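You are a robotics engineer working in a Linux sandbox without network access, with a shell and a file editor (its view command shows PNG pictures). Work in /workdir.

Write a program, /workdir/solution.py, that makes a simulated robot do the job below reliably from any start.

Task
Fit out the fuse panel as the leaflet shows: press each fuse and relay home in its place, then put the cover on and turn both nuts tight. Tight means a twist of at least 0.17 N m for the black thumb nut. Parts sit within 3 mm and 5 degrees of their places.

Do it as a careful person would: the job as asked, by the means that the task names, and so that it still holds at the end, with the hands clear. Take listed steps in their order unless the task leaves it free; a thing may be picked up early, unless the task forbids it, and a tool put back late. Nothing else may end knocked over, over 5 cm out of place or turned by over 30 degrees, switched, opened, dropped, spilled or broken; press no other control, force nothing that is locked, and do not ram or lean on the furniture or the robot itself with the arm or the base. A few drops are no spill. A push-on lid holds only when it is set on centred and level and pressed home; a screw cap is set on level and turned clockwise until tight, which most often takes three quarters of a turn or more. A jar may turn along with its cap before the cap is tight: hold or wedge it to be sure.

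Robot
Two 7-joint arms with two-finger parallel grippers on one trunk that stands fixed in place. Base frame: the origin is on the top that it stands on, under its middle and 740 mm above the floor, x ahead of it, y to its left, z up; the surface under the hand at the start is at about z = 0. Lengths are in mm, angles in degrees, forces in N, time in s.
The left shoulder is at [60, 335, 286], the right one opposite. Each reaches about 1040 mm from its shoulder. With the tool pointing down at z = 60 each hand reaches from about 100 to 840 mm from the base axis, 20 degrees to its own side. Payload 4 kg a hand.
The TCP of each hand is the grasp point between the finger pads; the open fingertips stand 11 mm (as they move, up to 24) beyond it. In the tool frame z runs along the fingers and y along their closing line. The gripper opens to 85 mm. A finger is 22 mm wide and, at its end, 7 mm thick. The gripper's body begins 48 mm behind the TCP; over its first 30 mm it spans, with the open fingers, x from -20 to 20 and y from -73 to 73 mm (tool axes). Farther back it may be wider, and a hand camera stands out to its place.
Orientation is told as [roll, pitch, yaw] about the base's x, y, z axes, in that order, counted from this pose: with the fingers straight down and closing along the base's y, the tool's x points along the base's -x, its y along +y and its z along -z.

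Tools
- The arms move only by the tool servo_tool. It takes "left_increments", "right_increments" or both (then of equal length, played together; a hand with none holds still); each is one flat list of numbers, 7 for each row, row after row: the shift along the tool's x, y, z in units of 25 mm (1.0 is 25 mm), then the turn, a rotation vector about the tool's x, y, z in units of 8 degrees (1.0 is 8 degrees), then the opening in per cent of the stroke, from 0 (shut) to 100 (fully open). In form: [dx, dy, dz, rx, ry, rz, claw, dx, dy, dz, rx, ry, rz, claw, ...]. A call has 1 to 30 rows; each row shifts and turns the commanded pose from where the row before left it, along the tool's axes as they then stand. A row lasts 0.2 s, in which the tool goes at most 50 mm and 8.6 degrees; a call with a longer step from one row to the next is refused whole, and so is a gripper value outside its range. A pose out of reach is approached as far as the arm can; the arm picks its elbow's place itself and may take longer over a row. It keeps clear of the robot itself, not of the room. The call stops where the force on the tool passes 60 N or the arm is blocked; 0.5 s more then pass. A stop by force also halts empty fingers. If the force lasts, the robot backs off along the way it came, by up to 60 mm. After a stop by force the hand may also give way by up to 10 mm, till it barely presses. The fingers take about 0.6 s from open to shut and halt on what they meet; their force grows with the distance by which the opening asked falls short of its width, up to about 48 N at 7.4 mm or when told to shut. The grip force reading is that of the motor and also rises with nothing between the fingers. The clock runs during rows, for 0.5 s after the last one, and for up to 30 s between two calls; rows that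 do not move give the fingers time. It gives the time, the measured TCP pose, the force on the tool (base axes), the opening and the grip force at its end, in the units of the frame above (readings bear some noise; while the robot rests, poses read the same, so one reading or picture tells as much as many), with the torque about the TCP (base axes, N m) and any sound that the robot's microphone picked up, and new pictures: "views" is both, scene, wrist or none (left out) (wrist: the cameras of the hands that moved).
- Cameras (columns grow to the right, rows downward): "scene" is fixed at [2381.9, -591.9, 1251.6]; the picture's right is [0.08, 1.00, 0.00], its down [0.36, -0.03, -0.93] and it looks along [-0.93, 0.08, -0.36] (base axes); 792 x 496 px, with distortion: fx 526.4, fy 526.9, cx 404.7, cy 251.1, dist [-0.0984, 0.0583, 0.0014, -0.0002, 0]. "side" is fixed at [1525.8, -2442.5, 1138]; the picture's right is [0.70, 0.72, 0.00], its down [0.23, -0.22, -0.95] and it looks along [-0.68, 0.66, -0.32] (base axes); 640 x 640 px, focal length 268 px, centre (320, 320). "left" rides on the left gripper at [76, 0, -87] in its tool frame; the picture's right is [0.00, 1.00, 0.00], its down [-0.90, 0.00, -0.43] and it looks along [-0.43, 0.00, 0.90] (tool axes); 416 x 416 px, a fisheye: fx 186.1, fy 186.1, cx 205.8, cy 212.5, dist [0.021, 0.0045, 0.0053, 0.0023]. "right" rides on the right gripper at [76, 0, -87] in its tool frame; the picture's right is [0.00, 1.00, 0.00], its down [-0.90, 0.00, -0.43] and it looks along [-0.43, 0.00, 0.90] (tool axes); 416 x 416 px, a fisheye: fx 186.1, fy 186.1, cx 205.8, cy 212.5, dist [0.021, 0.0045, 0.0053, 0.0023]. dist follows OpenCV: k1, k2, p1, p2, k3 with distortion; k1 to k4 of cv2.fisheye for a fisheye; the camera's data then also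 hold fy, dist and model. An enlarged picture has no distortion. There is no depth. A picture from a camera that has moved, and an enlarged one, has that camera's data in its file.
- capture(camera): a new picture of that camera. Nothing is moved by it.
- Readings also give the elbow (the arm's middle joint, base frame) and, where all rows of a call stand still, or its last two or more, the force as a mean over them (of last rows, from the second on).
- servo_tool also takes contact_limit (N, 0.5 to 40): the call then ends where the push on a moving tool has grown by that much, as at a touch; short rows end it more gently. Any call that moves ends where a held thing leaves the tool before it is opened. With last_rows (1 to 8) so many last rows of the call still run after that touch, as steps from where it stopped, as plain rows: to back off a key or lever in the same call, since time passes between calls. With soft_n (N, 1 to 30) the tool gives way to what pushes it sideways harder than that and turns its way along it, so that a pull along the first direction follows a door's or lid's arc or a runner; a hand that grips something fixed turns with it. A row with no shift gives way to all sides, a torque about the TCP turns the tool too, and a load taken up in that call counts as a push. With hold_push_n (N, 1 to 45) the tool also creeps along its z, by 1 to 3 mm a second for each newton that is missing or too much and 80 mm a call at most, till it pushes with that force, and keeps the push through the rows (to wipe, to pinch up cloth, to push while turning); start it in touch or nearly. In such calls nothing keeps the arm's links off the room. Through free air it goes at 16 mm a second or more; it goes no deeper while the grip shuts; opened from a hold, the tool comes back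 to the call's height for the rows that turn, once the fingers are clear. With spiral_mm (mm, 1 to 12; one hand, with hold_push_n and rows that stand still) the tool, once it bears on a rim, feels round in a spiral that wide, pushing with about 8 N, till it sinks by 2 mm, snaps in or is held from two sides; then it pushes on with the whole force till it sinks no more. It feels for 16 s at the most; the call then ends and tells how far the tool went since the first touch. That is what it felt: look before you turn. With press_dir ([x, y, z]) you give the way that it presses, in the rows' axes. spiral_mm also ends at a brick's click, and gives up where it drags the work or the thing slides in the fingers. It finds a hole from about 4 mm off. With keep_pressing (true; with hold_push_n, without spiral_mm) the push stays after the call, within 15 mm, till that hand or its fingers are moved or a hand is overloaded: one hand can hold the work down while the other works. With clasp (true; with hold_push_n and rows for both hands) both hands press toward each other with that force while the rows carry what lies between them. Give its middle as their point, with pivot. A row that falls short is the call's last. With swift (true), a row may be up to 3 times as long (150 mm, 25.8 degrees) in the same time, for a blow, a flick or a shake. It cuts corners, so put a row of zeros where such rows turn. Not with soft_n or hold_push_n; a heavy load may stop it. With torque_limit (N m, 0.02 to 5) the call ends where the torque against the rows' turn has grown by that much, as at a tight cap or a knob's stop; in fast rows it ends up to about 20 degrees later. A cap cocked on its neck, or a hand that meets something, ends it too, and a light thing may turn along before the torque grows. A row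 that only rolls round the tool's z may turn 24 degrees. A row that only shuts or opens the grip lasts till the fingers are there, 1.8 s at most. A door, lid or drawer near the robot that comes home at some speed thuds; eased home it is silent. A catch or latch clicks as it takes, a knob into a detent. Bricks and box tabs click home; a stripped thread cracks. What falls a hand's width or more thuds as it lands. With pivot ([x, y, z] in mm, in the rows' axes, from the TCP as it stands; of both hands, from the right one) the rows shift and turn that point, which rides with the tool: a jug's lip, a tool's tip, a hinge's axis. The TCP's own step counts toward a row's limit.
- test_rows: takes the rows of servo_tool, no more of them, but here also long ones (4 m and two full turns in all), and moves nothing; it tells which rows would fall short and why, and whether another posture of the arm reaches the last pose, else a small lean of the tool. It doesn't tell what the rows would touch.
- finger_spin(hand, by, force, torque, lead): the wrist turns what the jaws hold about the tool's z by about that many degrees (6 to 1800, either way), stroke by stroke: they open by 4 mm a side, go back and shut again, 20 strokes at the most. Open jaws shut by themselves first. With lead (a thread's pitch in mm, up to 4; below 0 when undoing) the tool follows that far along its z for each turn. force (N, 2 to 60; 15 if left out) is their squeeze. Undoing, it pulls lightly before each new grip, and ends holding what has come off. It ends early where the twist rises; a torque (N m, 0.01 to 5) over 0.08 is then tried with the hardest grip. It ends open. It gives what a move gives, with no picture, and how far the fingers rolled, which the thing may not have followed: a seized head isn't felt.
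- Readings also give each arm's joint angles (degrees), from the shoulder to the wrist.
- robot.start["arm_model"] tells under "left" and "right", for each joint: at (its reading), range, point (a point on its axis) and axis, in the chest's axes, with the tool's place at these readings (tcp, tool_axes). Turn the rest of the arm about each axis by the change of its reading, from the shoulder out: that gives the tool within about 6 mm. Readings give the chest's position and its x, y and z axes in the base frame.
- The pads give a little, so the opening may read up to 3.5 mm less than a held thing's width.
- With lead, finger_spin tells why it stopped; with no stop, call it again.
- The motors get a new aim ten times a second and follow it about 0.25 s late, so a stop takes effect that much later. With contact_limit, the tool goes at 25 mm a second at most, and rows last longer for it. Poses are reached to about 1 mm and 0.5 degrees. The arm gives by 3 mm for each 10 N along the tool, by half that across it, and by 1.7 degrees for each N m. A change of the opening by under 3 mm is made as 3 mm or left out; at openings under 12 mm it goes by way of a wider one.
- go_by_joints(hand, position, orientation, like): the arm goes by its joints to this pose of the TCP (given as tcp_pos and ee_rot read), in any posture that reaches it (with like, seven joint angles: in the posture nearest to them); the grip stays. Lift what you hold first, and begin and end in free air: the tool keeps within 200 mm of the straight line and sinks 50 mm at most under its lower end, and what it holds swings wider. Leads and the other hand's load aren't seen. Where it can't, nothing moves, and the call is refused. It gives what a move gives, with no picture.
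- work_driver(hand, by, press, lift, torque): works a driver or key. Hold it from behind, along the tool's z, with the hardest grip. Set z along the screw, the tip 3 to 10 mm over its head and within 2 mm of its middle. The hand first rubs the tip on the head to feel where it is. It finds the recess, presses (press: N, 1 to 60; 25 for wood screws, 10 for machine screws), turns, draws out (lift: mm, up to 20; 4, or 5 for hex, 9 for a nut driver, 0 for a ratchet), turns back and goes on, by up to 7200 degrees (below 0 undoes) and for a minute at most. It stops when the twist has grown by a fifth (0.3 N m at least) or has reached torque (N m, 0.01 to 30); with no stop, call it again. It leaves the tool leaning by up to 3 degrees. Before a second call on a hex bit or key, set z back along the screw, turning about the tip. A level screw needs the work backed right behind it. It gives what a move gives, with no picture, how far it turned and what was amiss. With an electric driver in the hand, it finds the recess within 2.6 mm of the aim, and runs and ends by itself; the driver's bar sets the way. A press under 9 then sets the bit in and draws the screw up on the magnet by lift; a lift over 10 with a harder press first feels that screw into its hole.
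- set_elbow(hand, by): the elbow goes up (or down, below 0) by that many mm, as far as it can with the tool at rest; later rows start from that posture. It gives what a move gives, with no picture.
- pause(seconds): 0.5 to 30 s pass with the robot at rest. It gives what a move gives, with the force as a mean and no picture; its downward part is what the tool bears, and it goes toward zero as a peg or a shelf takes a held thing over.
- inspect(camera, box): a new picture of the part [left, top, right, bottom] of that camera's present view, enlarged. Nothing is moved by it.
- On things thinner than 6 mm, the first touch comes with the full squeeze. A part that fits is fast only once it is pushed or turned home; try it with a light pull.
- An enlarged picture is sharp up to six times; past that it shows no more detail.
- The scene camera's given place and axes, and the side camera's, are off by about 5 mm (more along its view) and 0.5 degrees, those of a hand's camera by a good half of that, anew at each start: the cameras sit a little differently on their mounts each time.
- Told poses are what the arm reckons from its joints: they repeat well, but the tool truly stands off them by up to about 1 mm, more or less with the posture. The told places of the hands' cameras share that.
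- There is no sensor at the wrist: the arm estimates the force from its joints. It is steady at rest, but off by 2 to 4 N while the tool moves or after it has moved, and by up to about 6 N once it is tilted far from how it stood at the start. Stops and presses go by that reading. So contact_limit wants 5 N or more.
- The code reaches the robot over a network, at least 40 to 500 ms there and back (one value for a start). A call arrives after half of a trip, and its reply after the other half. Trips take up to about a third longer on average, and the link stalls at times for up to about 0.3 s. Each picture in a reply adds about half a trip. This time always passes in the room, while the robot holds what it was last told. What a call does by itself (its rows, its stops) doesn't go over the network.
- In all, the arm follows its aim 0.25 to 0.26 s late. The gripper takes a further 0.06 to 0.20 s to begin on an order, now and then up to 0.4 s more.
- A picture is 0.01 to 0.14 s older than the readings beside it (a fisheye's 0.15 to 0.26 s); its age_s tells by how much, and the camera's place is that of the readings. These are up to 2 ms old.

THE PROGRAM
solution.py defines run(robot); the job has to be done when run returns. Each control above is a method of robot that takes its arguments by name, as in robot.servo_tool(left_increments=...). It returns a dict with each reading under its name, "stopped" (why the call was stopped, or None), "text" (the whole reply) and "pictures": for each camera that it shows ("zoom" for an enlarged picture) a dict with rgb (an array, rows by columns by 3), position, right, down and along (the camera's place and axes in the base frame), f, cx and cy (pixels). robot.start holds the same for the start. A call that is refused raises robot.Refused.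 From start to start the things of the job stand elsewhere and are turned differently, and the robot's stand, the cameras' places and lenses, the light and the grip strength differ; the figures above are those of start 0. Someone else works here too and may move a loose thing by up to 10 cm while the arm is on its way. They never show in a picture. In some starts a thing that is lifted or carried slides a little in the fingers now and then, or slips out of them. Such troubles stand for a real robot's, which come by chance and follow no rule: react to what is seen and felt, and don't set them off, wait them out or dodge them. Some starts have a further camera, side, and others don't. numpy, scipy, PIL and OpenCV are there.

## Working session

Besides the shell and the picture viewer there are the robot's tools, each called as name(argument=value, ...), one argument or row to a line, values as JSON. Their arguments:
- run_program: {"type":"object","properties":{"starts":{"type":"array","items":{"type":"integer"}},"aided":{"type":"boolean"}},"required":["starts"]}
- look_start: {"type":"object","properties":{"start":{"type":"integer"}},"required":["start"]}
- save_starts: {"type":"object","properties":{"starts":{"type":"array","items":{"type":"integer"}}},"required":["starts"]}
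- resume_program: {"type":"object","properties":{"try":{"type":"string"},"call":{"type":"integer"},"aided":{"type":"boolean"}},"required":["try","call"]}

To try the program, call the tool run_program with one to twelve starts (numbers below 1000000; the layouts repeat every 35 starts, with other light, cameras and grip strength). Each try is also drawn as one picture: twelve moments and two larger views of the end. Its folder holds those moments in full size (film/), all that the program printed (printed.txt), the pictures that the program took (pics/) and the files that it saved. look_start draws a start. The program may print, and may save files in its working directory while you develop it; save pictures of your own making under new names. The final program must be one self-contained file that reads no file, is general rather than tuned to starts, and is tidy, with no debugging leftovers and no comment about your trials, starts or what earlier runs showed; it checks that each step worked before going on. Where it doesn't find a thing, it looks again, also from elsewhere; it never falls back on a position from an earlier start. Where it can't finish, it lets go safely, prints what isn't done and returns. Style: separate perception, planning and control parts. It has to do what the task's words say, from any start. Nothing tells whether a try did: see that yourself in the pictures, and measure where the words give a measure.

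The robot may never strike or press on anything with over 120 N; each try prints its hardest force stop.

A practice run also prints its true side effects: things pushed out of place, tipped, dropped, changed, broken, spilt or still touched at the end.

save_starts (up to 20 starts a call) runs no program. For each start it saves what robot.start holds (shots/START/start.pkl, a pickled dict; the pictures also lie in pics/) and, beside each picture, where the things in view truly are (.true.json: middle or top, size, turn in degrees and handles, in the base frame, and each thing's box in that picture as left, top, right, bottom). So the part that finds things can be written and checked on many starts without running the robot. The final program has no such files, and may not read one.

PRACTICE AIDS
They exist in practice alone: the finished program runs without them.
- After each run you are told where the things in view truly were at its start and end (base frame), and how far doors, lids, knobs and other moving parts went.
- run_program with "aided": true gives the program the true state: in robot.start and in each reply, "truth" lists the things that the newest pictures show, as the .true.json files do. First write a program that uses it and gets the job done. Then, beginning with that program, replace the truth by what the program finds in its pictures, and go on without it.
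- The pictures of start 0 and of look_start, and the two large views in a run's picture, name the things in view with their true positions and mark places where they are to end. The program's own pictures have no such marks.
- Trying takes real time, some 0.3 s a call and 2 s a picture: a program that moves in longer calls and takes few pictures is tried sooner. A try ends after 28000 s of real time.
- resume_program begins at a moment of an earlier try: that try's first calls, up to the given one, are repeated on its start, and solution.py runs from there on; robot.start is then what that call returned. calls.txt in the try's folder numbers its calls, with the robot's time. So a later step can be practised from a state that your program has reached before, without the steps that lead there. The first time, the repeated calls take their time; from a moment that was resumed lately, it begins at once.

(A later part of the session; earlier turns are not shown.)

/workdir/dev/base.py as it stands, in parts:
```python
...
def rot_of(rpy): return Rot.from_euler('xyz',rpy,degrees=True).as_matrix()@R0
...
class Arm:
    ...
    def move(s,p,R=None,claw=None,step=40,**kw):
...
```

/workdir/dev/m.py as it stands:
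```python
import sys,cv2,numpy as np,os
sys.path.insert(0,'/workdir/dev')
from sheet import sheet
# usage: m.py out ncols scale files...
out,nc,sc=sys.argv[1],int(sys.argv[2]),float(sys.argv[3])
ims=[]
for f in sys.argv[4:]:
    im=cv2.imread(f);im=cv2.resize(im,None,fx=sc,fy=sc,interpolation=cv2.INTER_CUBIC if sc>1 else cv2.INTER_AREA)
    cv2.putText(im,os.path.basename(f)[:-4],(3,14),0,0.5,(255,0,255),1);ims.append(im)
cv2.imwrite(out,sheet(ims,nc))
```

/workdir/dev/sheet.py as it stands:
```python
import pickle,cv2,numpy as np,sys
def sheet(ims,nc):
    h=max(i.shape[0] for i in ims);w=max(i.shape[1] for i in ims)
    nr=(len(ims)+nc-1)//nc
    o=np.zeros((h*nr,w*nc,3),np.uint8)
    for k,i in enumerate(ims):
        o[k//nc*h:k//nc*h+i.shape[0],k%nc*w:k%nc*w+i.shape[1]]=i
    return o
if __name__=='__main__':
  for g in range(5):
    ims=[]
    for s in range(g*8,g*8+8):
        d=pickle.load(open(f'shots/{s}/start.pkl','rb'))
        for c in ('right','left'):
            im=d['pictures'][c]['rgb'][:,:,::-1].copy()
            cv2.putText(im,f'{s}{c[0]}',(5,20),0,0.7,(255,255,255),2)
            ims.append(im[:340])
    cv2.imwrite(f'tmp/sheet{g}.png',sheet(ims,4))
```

View /workdir/tmp/leaf0.png

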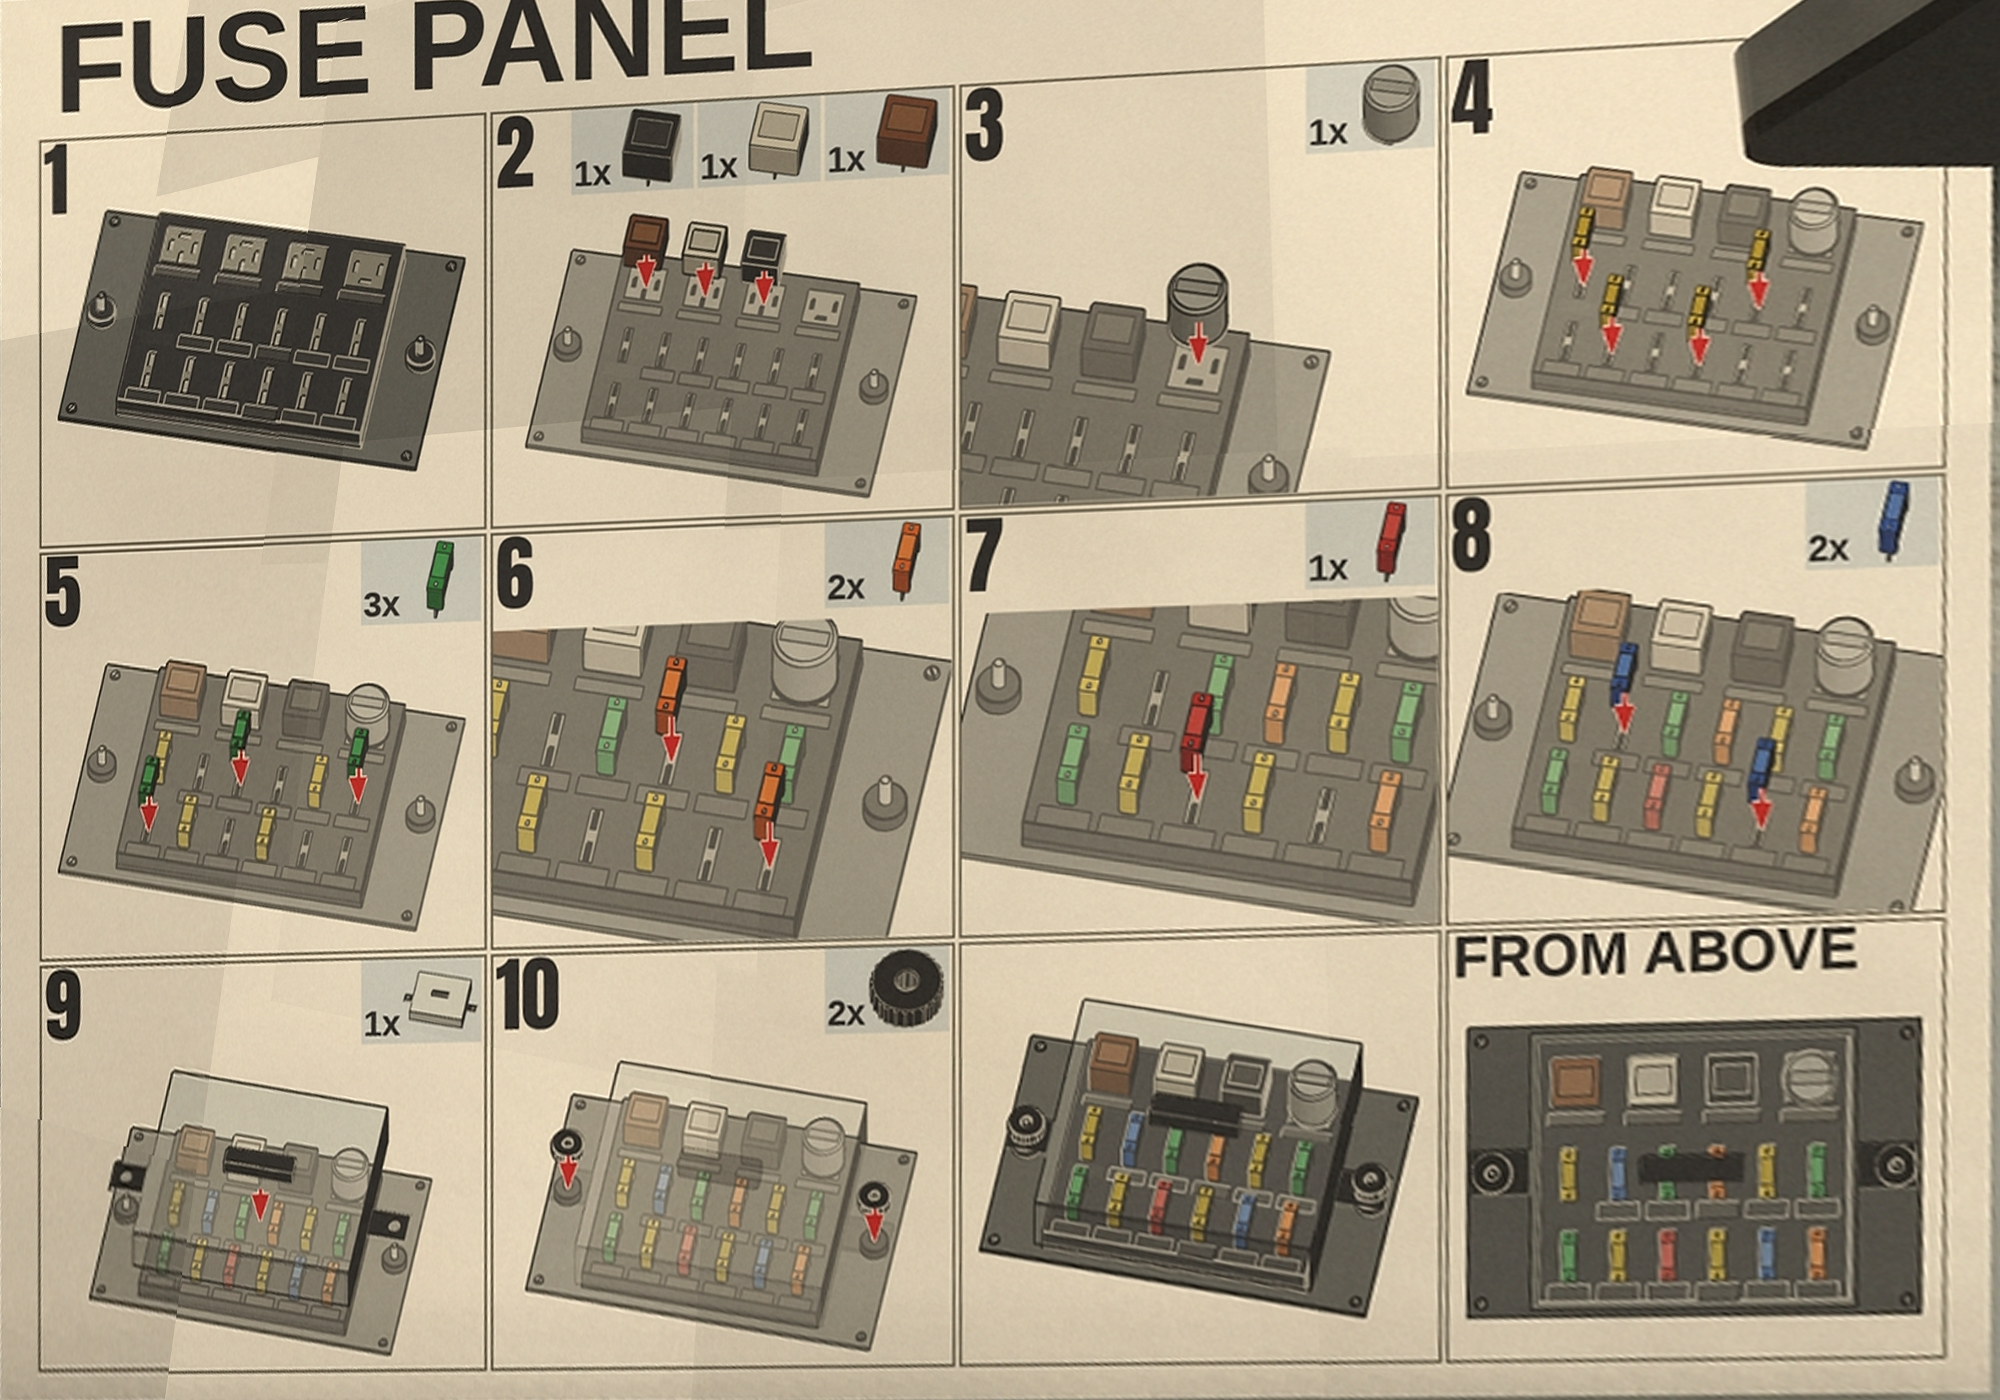

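View /workdir/tmp/leaf1.png

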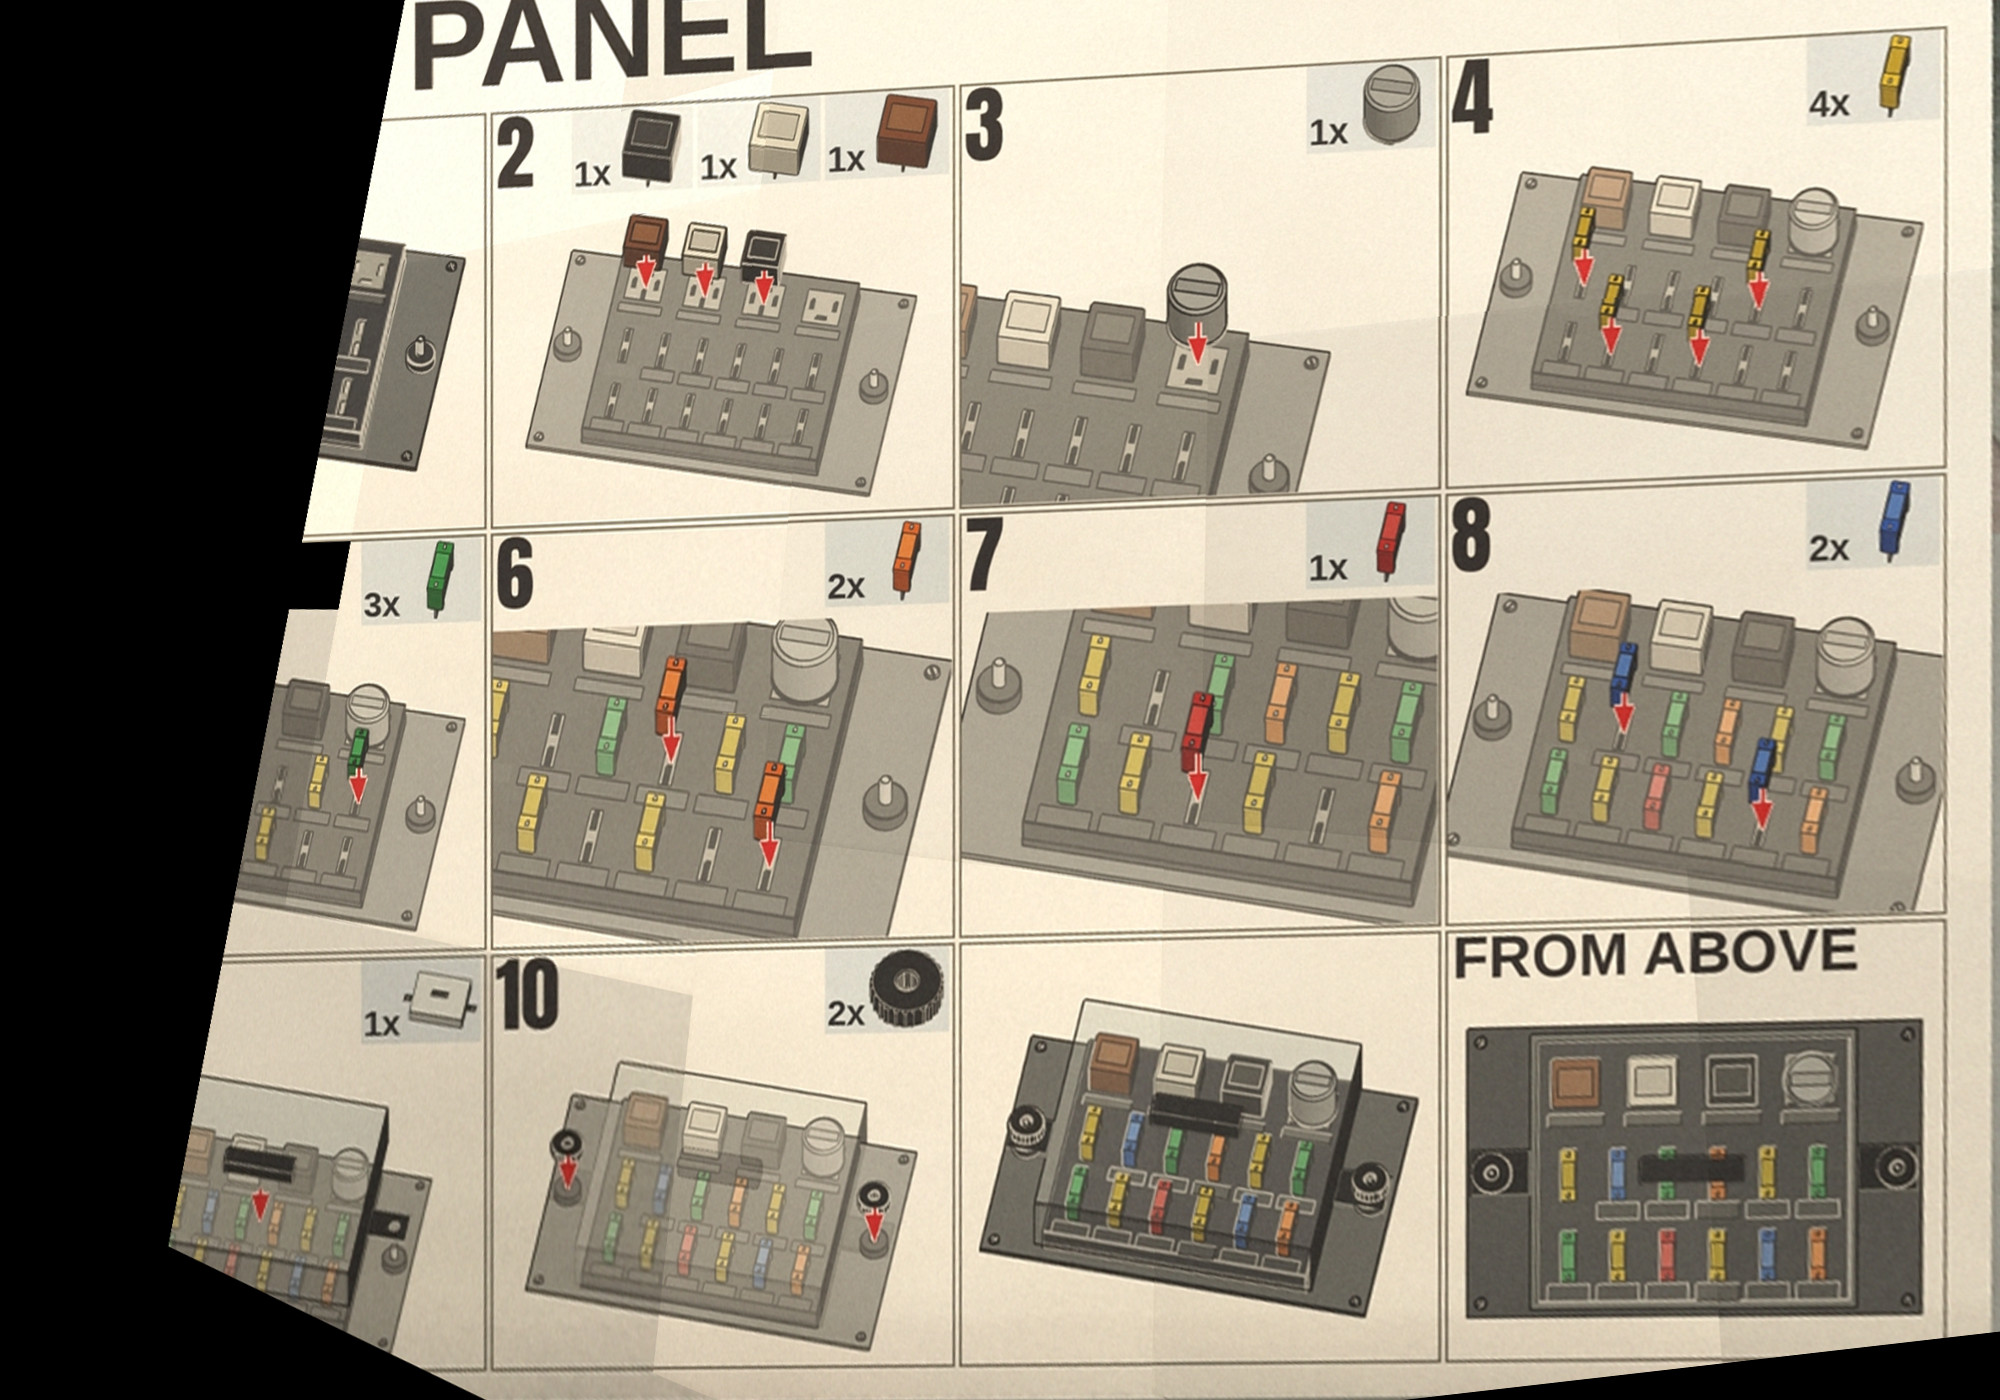

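View /workdir/tmp/a.png

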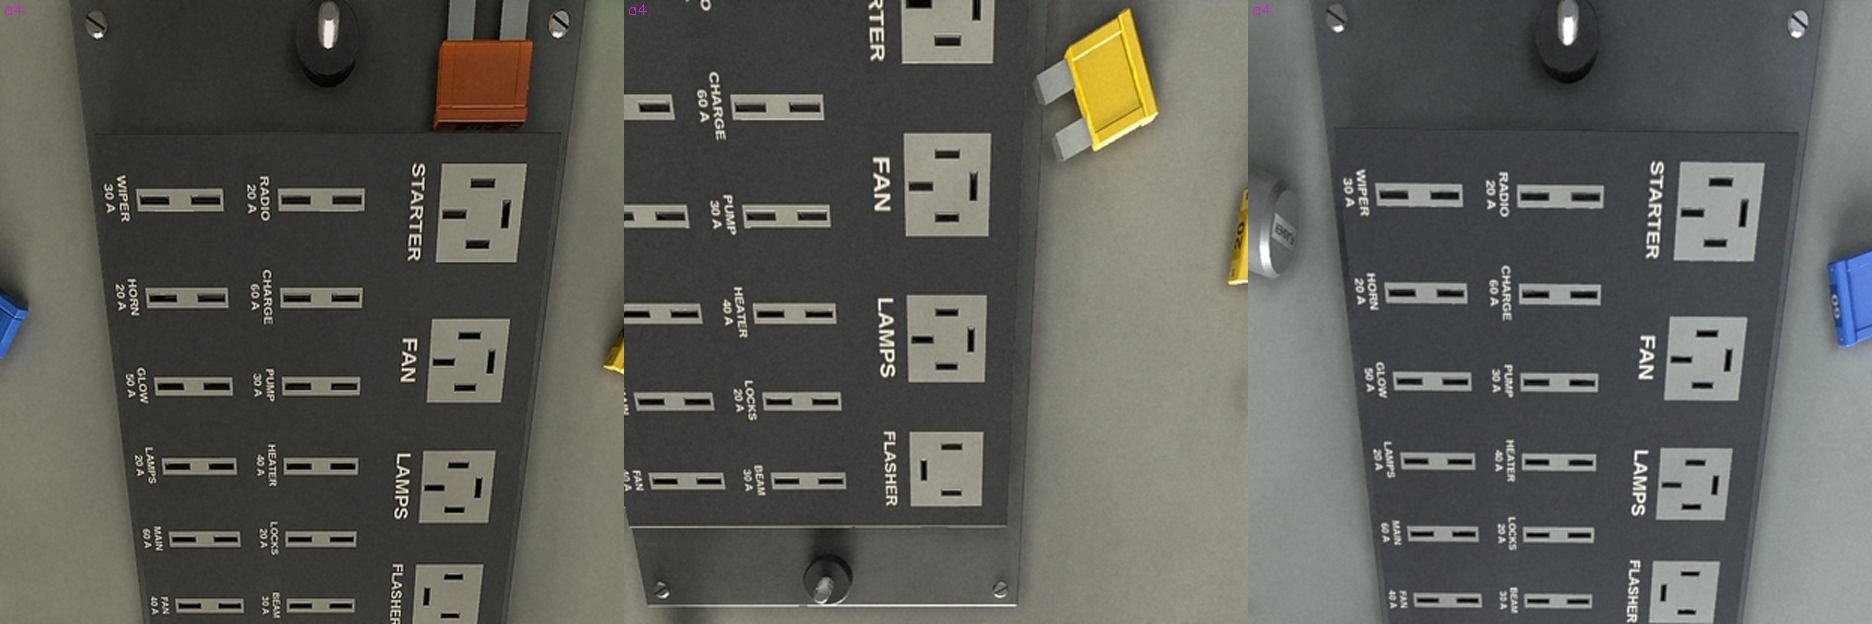

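```bash
cd /workdir
python3 - <<'E'
import json,pickle,glob,collections,numpy as np
A=[]
for s in range(35):
    T={}
    for f in glob.glob(f'/workdir/shots/{s}/pics/*.true.json'):
        for t in json.load(open(f))['things']:
            T[(t['name'],tuple(t.get('centre',t.get('top',[]))))]=t
    odd=[(t['name'].replace(' blade fuse',''),[int(x) for x in t['centre']],t['tilt'],t['foot_top_z']) for t in T.values() if 'cover' not in t['name'] and (t['tilt']!=90 or t['centre'][2] not in (4,14))]
    A+=[t['centre'] for t in T.values() if 'cover' not in t['name']]
    d=pickle.load(open(f'/workdir/shots/{s}/start.pkl','rb'))
    print(s,' '.join(f'{n}{c}t{t}z{int(z[0])}-{int(z[1])}' for n,c,t,z in odd).replace(', ',','))
    if s==3: print([t for t in T.values() if 'flash' in t['name']])
A=np.array(A);print(A.min(0),A.max(0))
P=np.array([[*(d:=pickle.load(open(f'/workdir/shots/{s}/start.pkl','rb')))['left_tcp_pos'],*d['right_tcp_pos'],d['pictures']['left']['cx'],d['pictures']['right']['f'],d['left_ee_rot'][2]] for s in range(40)]);print(P.min(0),P.max(0))
E
```

```text
0 orange[470,12,8]t90z4-13
1 green[600,-184,7]t88z0-13 blue[413,4,7]t95z0-14
2 
3 orange[435,-110,7]t90z0-14 red[508,-139,5]t78z-3-13 brown relay[215,55,16]t90z0-32 flasher relay[267,164,15]t91z-4-35
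[{'name': 'flasher relay', 'centre': [267.0, 164.0, 15.0], 'size': [31.0, 31.0, 45.0], 'yaw': -92.0, 'tilt': 91, 'foot_top_z': [-4.0, 35.0], 'box': [211, 70, 229, 94]}]
4 yellow[405,-148,8]t90z4-13 green[426,-59,8]t90z4-13
5 yellow[460,43,9]t105z0-18 green[455,-105,8]t90z4-13 blue[224,-90,6]t74z-4-15 white relay[221,-21,16]t90z0-32
6 yellow[453,13,8]t90z4-13 green[222,-45,5]t76z-3-14
7 yellow[165,-30,5]t76z-3-13 green[406,-168,9]t107z0-19 orange[419,-49,8]t90z4-13 blue[641,-21,8]t90z4-13
8 green[229,63,7]t90z0-13 orange[536,58,6]t86z-1-14 white relay[475,1,18]t90z4-32
9 blue[392,-25,7]t83z0-14
10 yellow[510,2,7]t90z0-14 green[423,-79,20]t15z3-38 blue[385,-16,7]t88z0-14 black relay[416,-125,18]t90z4-32
11 green[415,-59,6]t90z0-13 white relay[226,-102,17]t90z0-33
12 orange[439,-102,7]t83z0-14
13 orange[218,-78,6]t85z-1-13 blue[483,-128,7]t79z-2-16 white relay[442,-62,15]t81z-2-33
14 yellow[465,59,6]t85z-1-14 yellow[484,-133,7]t91z0-13 green[442,-10,7]t93z0-14 brown relay[607,56,16]t90z0-32
15 green[517,-182,7]t90z0-13 green[536,4,7]t94z0-14
16 red[492,-137,6]t85z-1-13 blue[614,58,6]t90z0-13
17 blue[409,-132,7]t87z-1-14 brown relay[439,57,16]t87z-1-33
18 yellow[435,-33,7]t91z0-14 orange[571,55,7]t88z0-14 orange[530,-130,7]t90z0-14 black relay[497,58,16]t88z0-33
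19 yellow[219,-78,6]t80z-2-14 green[457,-41,21]t11z3-38 red[548,-135,6]t81z-2-14
20 yellow[437,34,7]t81z0-14 green[243,-8,6]t86z-1-14
21 orange[629,52,7]t91z0-14 blue[714,22,8]t96z0-15
22 blue[435,-28,6]t83z0-13
23 yellow[473,-44,21]t11z3-38 red[447,-3,8]t90z0-15
24 yellow[474,7,6]t84z-1-14 yellow[530,7,7]t88z0-14 orange[445,-69,7]t85z-1-15 brown relay[555,-185,16]t90z0-32
25 green[373,29,8]t90z4-13 blue[129,-23,7]t93z0-15 black relay[531,54,17]t91z0-33
26 yellow[467,44,8]t99z0-17 orange[224,-31,7]t94z0-14
27 yellow[468,-106,8]t90z4-13 yellow[461,-30,21]t11z3-38 green[686,19,8]t90z4-13 black relay[470,23,18]t90z4-32
28 blue[441,-173,8]t90z4-13 blue[713,-127,7]t81z-2-17 white relay[433,-11,18]t90z4-32
29 green[593,-132,7]t92z0-14 green[438,-52,7]t84z0-14
30 yellow[463,34,8]t90z4-13 green[217,2,5]t78z-3-13 white relay[436,-84,16]t81z-2-33
31 yellow[455,18,8]t90z4-13 yellow[470,-71,8]t90z4-13 green[579,-128,7]t92z0-14
32 yellow[371,2,12]t119z0-24 red[446,-55,8]t94z0-15 black relay[433,36,18]t90z4-32
33 yellow[614,-186,5]t78z-3-13 yellow[464,-150,8]t90z4-13 black relay[439,-29,18]t90z4-32
34 orange[229,-117,8]t104z0-17 red[611,60,5]t78z-3-13 blue[473,-67,8]t90z4-13 brown relay[433,-37,17]t93z0-34
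[  57. -335.    4.] [787. 239.  21.]
[ 3.619e+02  2.430e+01  2.492e+02  3.759e+02 -4.234e+02  2.604e+02
  2.058e+02  1.861e+02 -1.000e-01] [ 5.822e+02  2.791e+02  3.541e+02  5.410e+02 -1.365e+02  3.549e+02
  2.058e+02  1.861e+02  1.000e-01]
```

View /workdir/runs/004_start1/film.png

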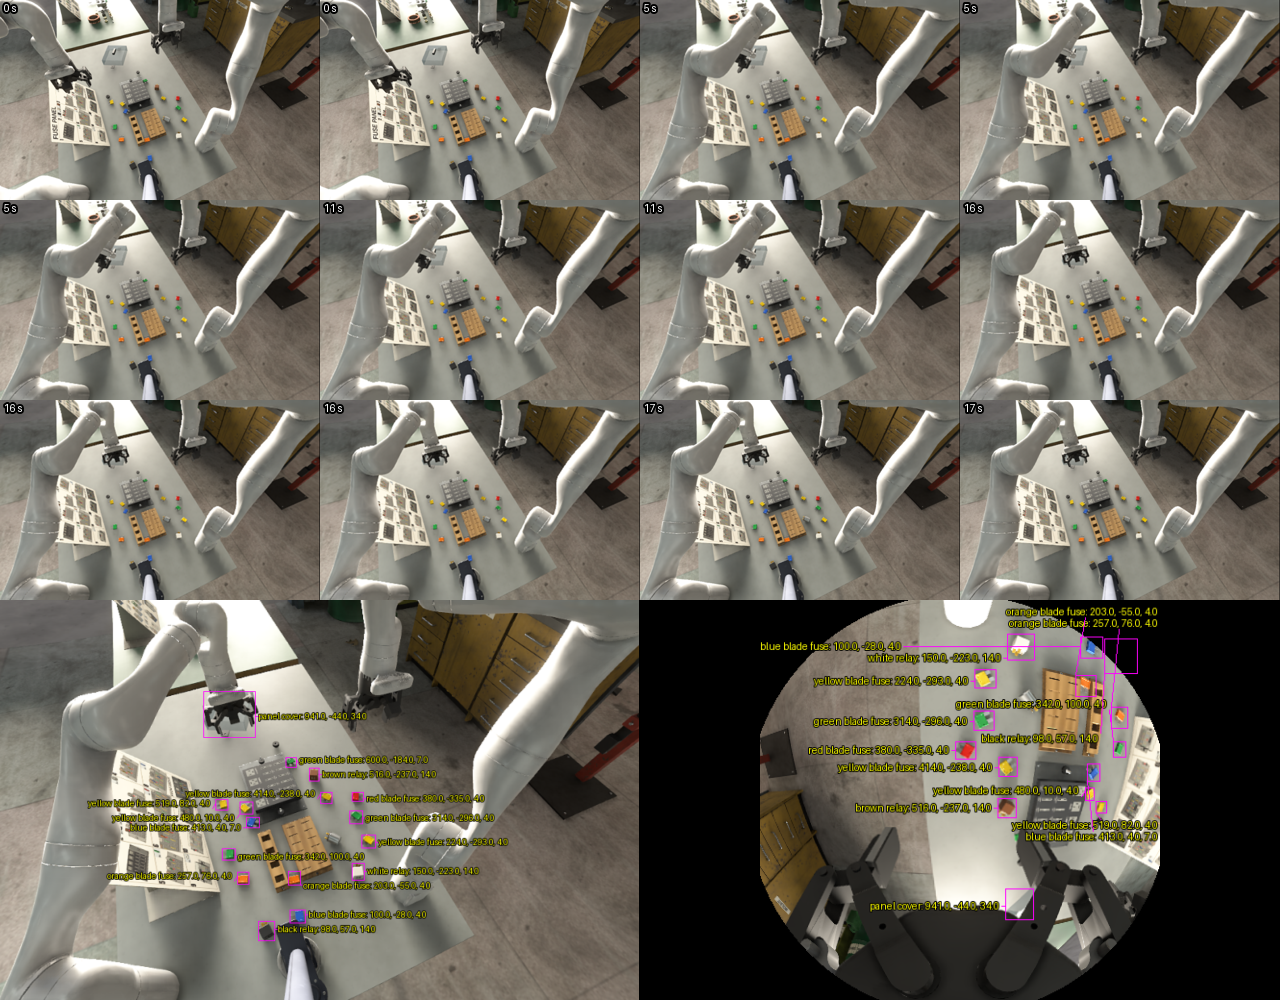

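```bash
cd /workdir && cat >> dev/base.py <<'E'
def cam_R(p): return np.array([p['right'],p['down'],p['along']],float)
def fish_px(lens,xy):
    xy=np.atleast_2d(xy).astype(float);r=np.maximum(np.hypot(*xy.T),1e-9);t=np.arctan(r);k=lens['dist']
    td=t*(1+k[0]*t**2+k[1]*t**4+k[2]*t**6+k[3]*t**8)
    return xy*(td/r)[:,None]*[lens['f'],lens['fy']]+[lens['cx'],lens['cy']]
def fish_xy(lens,px):
    q=(np.atleast_2d(px)-[lens['cx'],lens['cy']])/[lens['f'],lens['fy']];td=np.maximum(np.hypot(*q.T),1e-9);t=td.copy();k=lens['dist']
    for _ in range(8): t=td/(1+k[0]*t**2+k[1]*t**4+k[2]*t**6+k[3]*t**8)
    return q*(np.tan(np.minimum(t,1.5))/td)[:,None]
def box_for(lens,c,half):
    from scipy.optimize import least_squares
    def res(v):
        q=fish_xy(lens,v[:2]+v[2]*np.array([[-1,-1],[1,-1],[1,1],[-1,1],[0,-1],[0,1],[1,0],[-1,0]]));lo,hi=q.min(0),q.max(0)
        return [*((lo+hi)/2-c),(hi-lo).max()/2-half]
    v=least_squares(res,[*fish_px(lens,c)[0],10.]).x
    return [int(round(x)) for x in np.clip([v[0]-v[2],v[1]-v[2],v[0]+v[2],v[1]+v[2]],0,416)]
def zoom(A,pt,half_mm):
    st=A.r.start;lens=st['pictures'][A.h];Rs=rot_of(st[A.h+'_ee_rot'])
    Rc=cam_R(lens)@Rs@A.R.T;pc=A.p+A.R@Rs.T@(lens['position']-st[A.h+'_tcp_pos'])
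    q=Rc@(np.array(pt)-pc)
    return A.r.inspect(camera=A.h,box=box_for(lens,q[:2]/q[2],half_mm/q[2]))['pictures']['zoom']
import builtins
_log=open('log.txt','w')
def print(*a): builtins.print(*a,file=_log,flush=True)
E
cat dev/base.py > solution.py; cat >> solution.py <<'E'
import time
def run(robot):
    L=Arm(robot,'left');Rr=Arm(robot,'right');t0=time.time()
    Rr.move([400,-380,300]);k=0
    for A,y in ((L,60),(Rr,-180)):
        for x in (190,400,610):
            A.move([x+76,y,230],rot_of([0,0,0]))
            for dx in (-60,60):
                for dy in (-75,75):
                    p=zoom(A,[x+dx,y+dy,0],92);k+=1
                    print(p['f'],p['cx'],p['cy'],time.time()-t0)
        for dy in (-120,120): zoom(A,[880,dy,0],170)
        if A is L:
            A.move([500,60,300])
            A.move([500,60,300],rot_of([15,0,90]))
            robot.capture(camera='left')
            zoom(A,[550,330,120],330)
            A.move([400,200,340],rot_of([0,0,0]))
E
```

```text
(no output)
```

run_program(
  starts=[1,7,10],
  aided=true,
)

```text
start 1: the program ran to its end; ended at 39 s after 40 calls; force stops 0; side effects: none; picture: runs/005_start1/film.png
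truly, at the start (base frame, mm): panel cover middle [941.0, -44.0, 34.0], turned 155.0 degrees; yellow blade fuse middle [414.0, -238.0, 4.0], turned 130.0 degrees; yellow blade fuse middle [224.0, -293.0, 4.0], turned 120.0 degrees; yellow blade fuse middle [519.0, 82.0, 4.0], turned -91.0 degrees; yellow blade fuse middle [480.0, 10.0, 4.0], turned 114.0 degrees; green blade fuse middle [600.0, -184.0, 7.0], turned -90.0 degrees; green blade fuse middle [314.0, -296.0, 4.0], turned 117.0 degrees; green blade fuse middle [342.0, 100.0, 4.0], turned 75.0 degrees; orange blade fuse middle [257.0, 76.0, 4.0], turned -20.0 degrees; orange blade fuse middle [203.0, -55.0, 4.0], turned -9.0 degrees; red blade fuse middle [380.0, -335.0, 4.0], turned -119.0 degrees; blue blade fuse middle [100.0, -28.0, 4.0], turned 79.0 degrees; blue blade fuse middle [413.0, 4.0, 7.0], turned 90.0 degrees; brown relay middle [516.0, -237.0, 14.0], turned -26.0 degrees; white relay middle [150.0, -223.0, 14.0], turned -17.0 degrees; black relay middle [98.0, 57.0, 14.0], turned 9.0 degrees
truly, at the end (base frame, mm): panel cover middle [941.0, -44.0, 34.0], turned 155.0 degrees; yellow blade fuse middle [414.0, -238.0, 4.0], turned 130.0 degrees; yellow blade fuse middle [224.0, -293.0, 4.0], turned 120.0 degrees; yellow blade fuse middle [519.0, 82.0, 4.0], turned -91.0 degrees; yellow blade fuse middle [480.0, 10.0, 4.0], turned 114.0 degrees; green blade fuse middle [600.0, -184.0, 7.0], turned -90.0 degrees; green blade fuse middle [314.0, -296.0, 4.0], turned 117.0 degrees; green blade fuse middle [342.0, 100.0, 4.0], turned 75.0 degrees; orange blade fuse middle [257.0, 76.0, 4.0], turned -20.0 degrees; orange blade fuse middle [203.0, -55.0, 4.0], turned -9.0 degrees; red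 blade fuse middle [380.0, -335.0, 4.0], turned -119.0 degrees; blue blade fuse middle [100.0, -28.0, 4.0], turned 79.0 degrees; blue blade fuse middle [413.0, 4.0, 7.0], turned 90.0 degrees; brown relay middle [516.0, -237.0, 14.0], turned -26.0 degrees; white relay middle [150.0, -223.0, 14.0], turned -17.0 degrees; black relay middle [98.0, 57.0, 14.0], turned 9.0 degrees

start 7: the program ran to its end; ended at 27 s after 40 calls; force stops 0; side effects: none; picture: runs/005_start7/film.png
truly, at the start (base frame, mm): panel cover middle [816.0, -237.0, 34.0], turned 22.0 degrees; yellow blade fuse middle [368.0, -187.0, 4.0], turned -89.0 degrees; yellow blade fuse middle [161.0, -171.0, 4.0], turned 26.0 degrees; yellow blade fuse middle [165.0, -30.0, 5.0], turned -172.0 degrees; yellow blade fuse middle [337.0, 20.0, 4.0], turned 163.0 degrees; green blade fuse middle [323.0, 81.0, 4.0], turned -11.0 degrees; green blade fuse middle [406.0, -168.0, 9.0], turned -90.0 degrees; green blade fuse middle [394.0, 30.0, 4.0], turned 81.0 degrees; orange blade fuse middle [419.0, -49.0, 8.0], turned -51.0 degrees; orange blade fuse middle [356.0, -274.0, 4.0], turned 126.0 degrees; red blade fuse middle [221.0, 67.0, 4.0], turned -162.0 degrees; blue blade fuse middle [452.0, -263.0, 4.0], turned -111.0 degrees; blue blade fuse middle [641.0, -21.0, 8.0], turned -60.0 degrees; brown relay middle [480.0, 44.0, 14.0], turned 37.0 degrees; white relay middle [476.0, -193.0, 14.0], turned 32.0 degrees; black relay middle [302.0, -57.0, 14.0], turned -45.0 degrees
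truly, at the end (base frame, mm): panel cover middle [816.0, -237.0, 34.0], turned 22.0 degrees; yellow blade fuse middle [368.0, -187.0, 4.0], turned -89.0 degrees; yellow blade fuse middle [161.0, -171.0, 4.0], turned 26.0 degrees; yellow blade fuse middle [165.0, -30.0, 5.0], turned -172.0 degrees; yellow blade fuse middle [337.0, 20.0, 4.0], turned 163.0 degrees; green blade fuse middle [323.0, 81.0, 4.0], turned -11.0 degrees; green blade fuse middle [406.0, -168.0, 9.0], turned -90.0 degrees; green blade fuse middle [394.0, 30.0, 4.0], turned 81.0 degrees; orange blade fuse middle [419.0, -49.0, 8.0], turned -51.0 degrees; orange blade fuse middle [356.0, -274.0, 4.0], turned 126.0 degrees; red blade fuse middle [221.0, 67.0, 4.0], turned -162.0 degrees; blue blade fuse middle [452.0, -263.0, 4.0], turned -111.0 degrees; blue blade fuse middle [641.0, -21.0, 8.0], turned -60.0 degrees; brown relay middle [480.0, 44.0, 14.0], turned 37.0 degrees; white relay middle [476.0, -193.0, 14.0], turned 32.0 degrees; black relay middle [302.0, -57.0, 14.0], turned -45.0 degrees

start 10: the program ran to its end; ended at 25 s after 40 calls; force stops 0; side effects: none; picture: runs/005_start10/film.png
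truly, at the start (base frame, mm): panel cover middle [860.0, -34.0, 34.0], turned 126.0 degrees; yellow blade fuse middle [438.0, 56.0, 4.0], turned -82.0 degrees; yellow blade fuse middle [262.0, -251.0, 4.0], turned 58.0 degrees; yellow blade fuse middle [508.0, -210.0, 4.0], turned -85.0 degrees; yellow blade fuse middle [510.0, 2.0, 7.0], turned 90.0 degrees; green blade fuse middle [340.0, 121.0, 4.0], turned 146.0 degrees; green blade fuse middle [443.0, -242.0, 4.0], turned 160.0 degrees; green blade fuse middle [423.0, -79.0, 20.0], turned 78.0 degrees; orange blade fuse middle [107.0, -120.0, 4.0], turned -29.0 degrees; orange blade fuse middle [555.0, 80.0, 4.0], turned 0.0 degrees; red blade fuse middle [333.0, -57.0, 4.0], turned -7.0 degrees; blue blade fuse middle [412.0, 116.0, 4.0], turned -63.0 degrees; blue blade fuse middle [385.0, -16.0, 7.0], turned 0.0 degrees; brown relay middle [104.0, -22.0, 14.0], turned 89.0 degrees; white relay middle [338.0, -318.0, 14.0], turned -100.0 degrees; black relay middle [416.0, -125.0, 18.0], turned 56.0 degrees
truly, at the end (base frame, mm): panel cover middle [860.0, -34.0, 34.0], turned 126.0 degrees; yellow blade fuse middle [438.0, 56.0, 4.0], turned -82.0 degrees; yellow blade fuse middle [262.0, -251.0, 4.0], turned 58.0 degrees; yellow blade fuse middle [508.0, -210.0, 4.0], turned -85.0 degrees; yellow blade fuse middle [510.0, 2.0, 7.0], turned 90.0 degrees; green blade fuse middle [340.0, 121.0, 4.0], turned 146.0 degrees; green blade fuse middle [443.0, -242.0, 4.0], turned 160.0 degrees; green blade fuse middle [423.0, -79.0, 20.0], turned 78.0 degrees; orange blade fuse middle [107.0, -120.0, 4.0], turned -29.0 degrees; orange blade fuse middle [555.0, 80.0, 4.0], turned 0.0 degrees; red blade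 fuse middle [333.0, -57.0, 4.0], turned -7.0 degrees; blue blade fuse middle [412.0, 116.0, 4.0], turned -63.0 degrees; blue blade fuse middle [385.0, -16.0, 7.0], turned 0.0 degrees; brown relay middle [104.0, -22.0, 14.0], turned 89.0 degrees; white relay middle [338.0, -318.0, 14.0], turned -100.0 degrees; black relay middle [416.0, -125.0, 18.0], turned 56.0 degrees
```

```bash
cd /workdir; ls runs; d=$(ls -d runs/*_start7|tail -1); cat $d/log.txt | cut -c1-200| tail -32; ls $d/pics | tr '\n' ' '
```

```text
003_start0
004_start0
004_start1
004_start2
005_start1
005_start10
005_start7
592.3 379.5 639.7 2.70231032371521
593.5 38.6 640.1 3.2075681686401367
696.7 375.9 389.7 3.686100482940674
697.5 42.1 389.6 4.201744079589844
left to [476.  60. 230.] got [476.2  59.8 230.3] [0.0, 0.0, 0.0] [14.3, 32.5, -30.9, 81.6, 17.0, 70.6, 133.1] [-0.8, -0.3, 0.0] 6.3
592.3 379.5 639.7 6.495910167694092
593.5 36.6 640.1 6.966045379638672
703.8 377.6 393.7 7.4650795459747314
704.6 38.3 393.7 7.877424240112305
left to [686.  60. 230.] got [687.1  59.5 229.8] [0.0, -0.1, 0.0] [20.4, 64.2, -25.3, 15.2, 23.2, 101.9, 153.1] [-0.9, -1.7, 0.4] 9.5
590.7 377.2 643.0 9.987482070922852
589.5 36.9 642.6 10.621252298355103
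703.8 377.6 393.7 11.11109733581543
703.8 36.2 393.7 11.618615865707397
left to [500.  60. 300.] got [500.8  59.3 300.3] [0.0, 0.0, 0.0] [15.4, 32.4, -29.8, 67.8, 15.5, 83.7, 137.1] [-1.1, -0.7, 0.3] 12.8
left to [500.  60. 300.] got [498.8  60.  300.1] [15.2, -0.1, 89.8] [23.0, 40.8, -10.6, 51.0, -0.9, 101.7, 58.3] [0.6, -2.4, -0.1] 16.5
left to [400. 200. 340.] got [399.2 200.2 339.6] [0.1, -0.4, -0.1] [-3.9, 8.9, -29.3, 92.1, 4.7, 79.9, 154.3] [-0.3, -1.4, -0.8] 19.7
right to [ 266. -180.  230.] got [ 265.4 -180.2  229.6] [-0.2, -0.2, 0.1] [-43.3, 21.0, -97.6, 122.3, 23.9, 62.8, 113.7] [2.2, -0.4, 1.1] 21.8
589.0 374.0 634.9 22.934882402420044
586.7 34.0 634.0 23.405975580215454
705.4 373.5 393.6 23.874702215194702
705.4 36.0 389.4 24.354263305664062
right to [ 476. -180.  230.] got [ 477.1 -180.   228.4] [0.0, 0.2, 0.1] [-20.8, 40.4, -70.3, 91.7, 38.8, 76.1, 125.1] [1.2, -2.1, 0.5] 24.2
594.0 375.4 640.3 26.197762727737427
586.7 36.0 634.0 26.70273232460022
696.7 374.0 389.7 27.137789487838745
705.4 36.0 389.4 27.629141807556152
right to [ 686. -180.  230.] got [ 685.4 -180.3  230.1] [0.1, 0.4, 0.2] [-0.9, 60.1, -58.1, 38.0, 47.5, 96.6, 149.4] [1.3, -1.0, 1.1] 26.4
593.5 374.7 633.0 29.77425241470337
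600.3 33.2 635.5 30.283003091812134
716.0 377.4 389.0 30.795926570892334
706.2 36.3 385.1 31.328320026397705
000_left.json 000_left.png 000_right.json 000_right.png 000_scene.json 000_scene.png 003_zoom.json 003_zoom.png 004_zoom.json 004_zoom.png 005_zoom.json 005_zoom.png 006_zoom.json 006_zoom.png 009_zoom.json 009_zoom.png 010_zoom.json 010_zoom.png 011_zoom.json 011_zoom.png 012_zoom.json 012_zoom.png 014_zoom.json 014_zoom.png 015_zoom.json 015_zoom.png 016_zoom.json 016_zoom.png 017_zoom.json 017_zoom.png 018_zoom.json 018_zoom.png 019_zoom.json 019_zoom.png 023_left.json 023_left.png 024_zoom.json 024_zoom.png 028_zoom.json 028_zoom.png 029_zoom.json 029_zoom.png 030_zoom.json 030_zoom.png 031_zoom.json 031_zoom.png 033_zoom.json 033_zoom.png 034_zoom.json 034_zoom.png 035_zoom.json 035_zoom.png 036_zoom.json 036_zoom.png 039_zoom.json 039_zoom.png 040_zoom.json 040_zoom.png 041_zoom.json 041_zoom.png 042_zoom.json 042_zoom.png 043_zoom.json 043_zoom.png 044_zoom.json 044_zoom.png 
```

```bash
cd /workdir && cat > dev/u.py <<'E'
import json,glob,cv2,numpy as np,os,sys,pickle
sys.path.insert(0,'/workdir/dev')
from sheet import sheet
def load(f):
    p=json.load(open(f[:-4]+'.json'));p={k:(np.array(v,float) if isinstance(v,list) else v) for k,v in p.items()}
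    p['rgb']=cv2.imread(f)[:,:,::-1].copy();p['file']=f;return p
def zooms(d): return [load(f) for f in sorted(glob.glob(d+'/pics/*_zoom.png'),key=lambda f:int(os.path.basename(f).split('_')[0]))]
def proj(p,X):
    q=(np.array(X,float)-p['position'])@np.array([p['right'],p['down'],p['along']]).T
    return q[...,:2]/q[...,2:]*p['f']+[p['cx'],p['cy']]
def ortho(ps,x0,x1,y0,y1,s=1.5,z=5):
    X,Y=np.meshgrid(np.arange(x0,x1,1/s),np.arange(y1,y0,-1/s));P=np.dstack([X,Y,X*0+z])
    o=np.zeros(X.shape+(3,),np.uint8);best=np.full(X.shape,1e9)
    for p in ps:
        uv=proj(p,P).astype(np.float32);ok=(uv>1).all(-1)&(uv<414).all(-1)
        d=np.hypot(X-p['position'][0],Y-p['position'][1])+2e5/p['f'];ok&=d<best
        im=cv2.remap(p['rgb'][:,:,::-1],uv,None,cv2.INTER_LINEAR);o[ok]=im[ok];best[ok]=d[ok]
    return o
E
python3 - <<'E'
import sys;sys.path.insert(0,'dev')
from u import *
ims=[];lf=[]
for s in (1,7,10):
    z=zooms(f'runs/005_start{s}')
    ims.append(ortho(z[:14]+z[15:],0,1050,-380,260,0.95));lf.append(z[14]['rgb'][:,:,::-1])
ims.append(cv2.resize(np.hstack(lf),None,fx=.78,fy=.78))
cv2.imwrite('tmp/a.png',sheet(ims,2))
E
```

```text
(no output)
```

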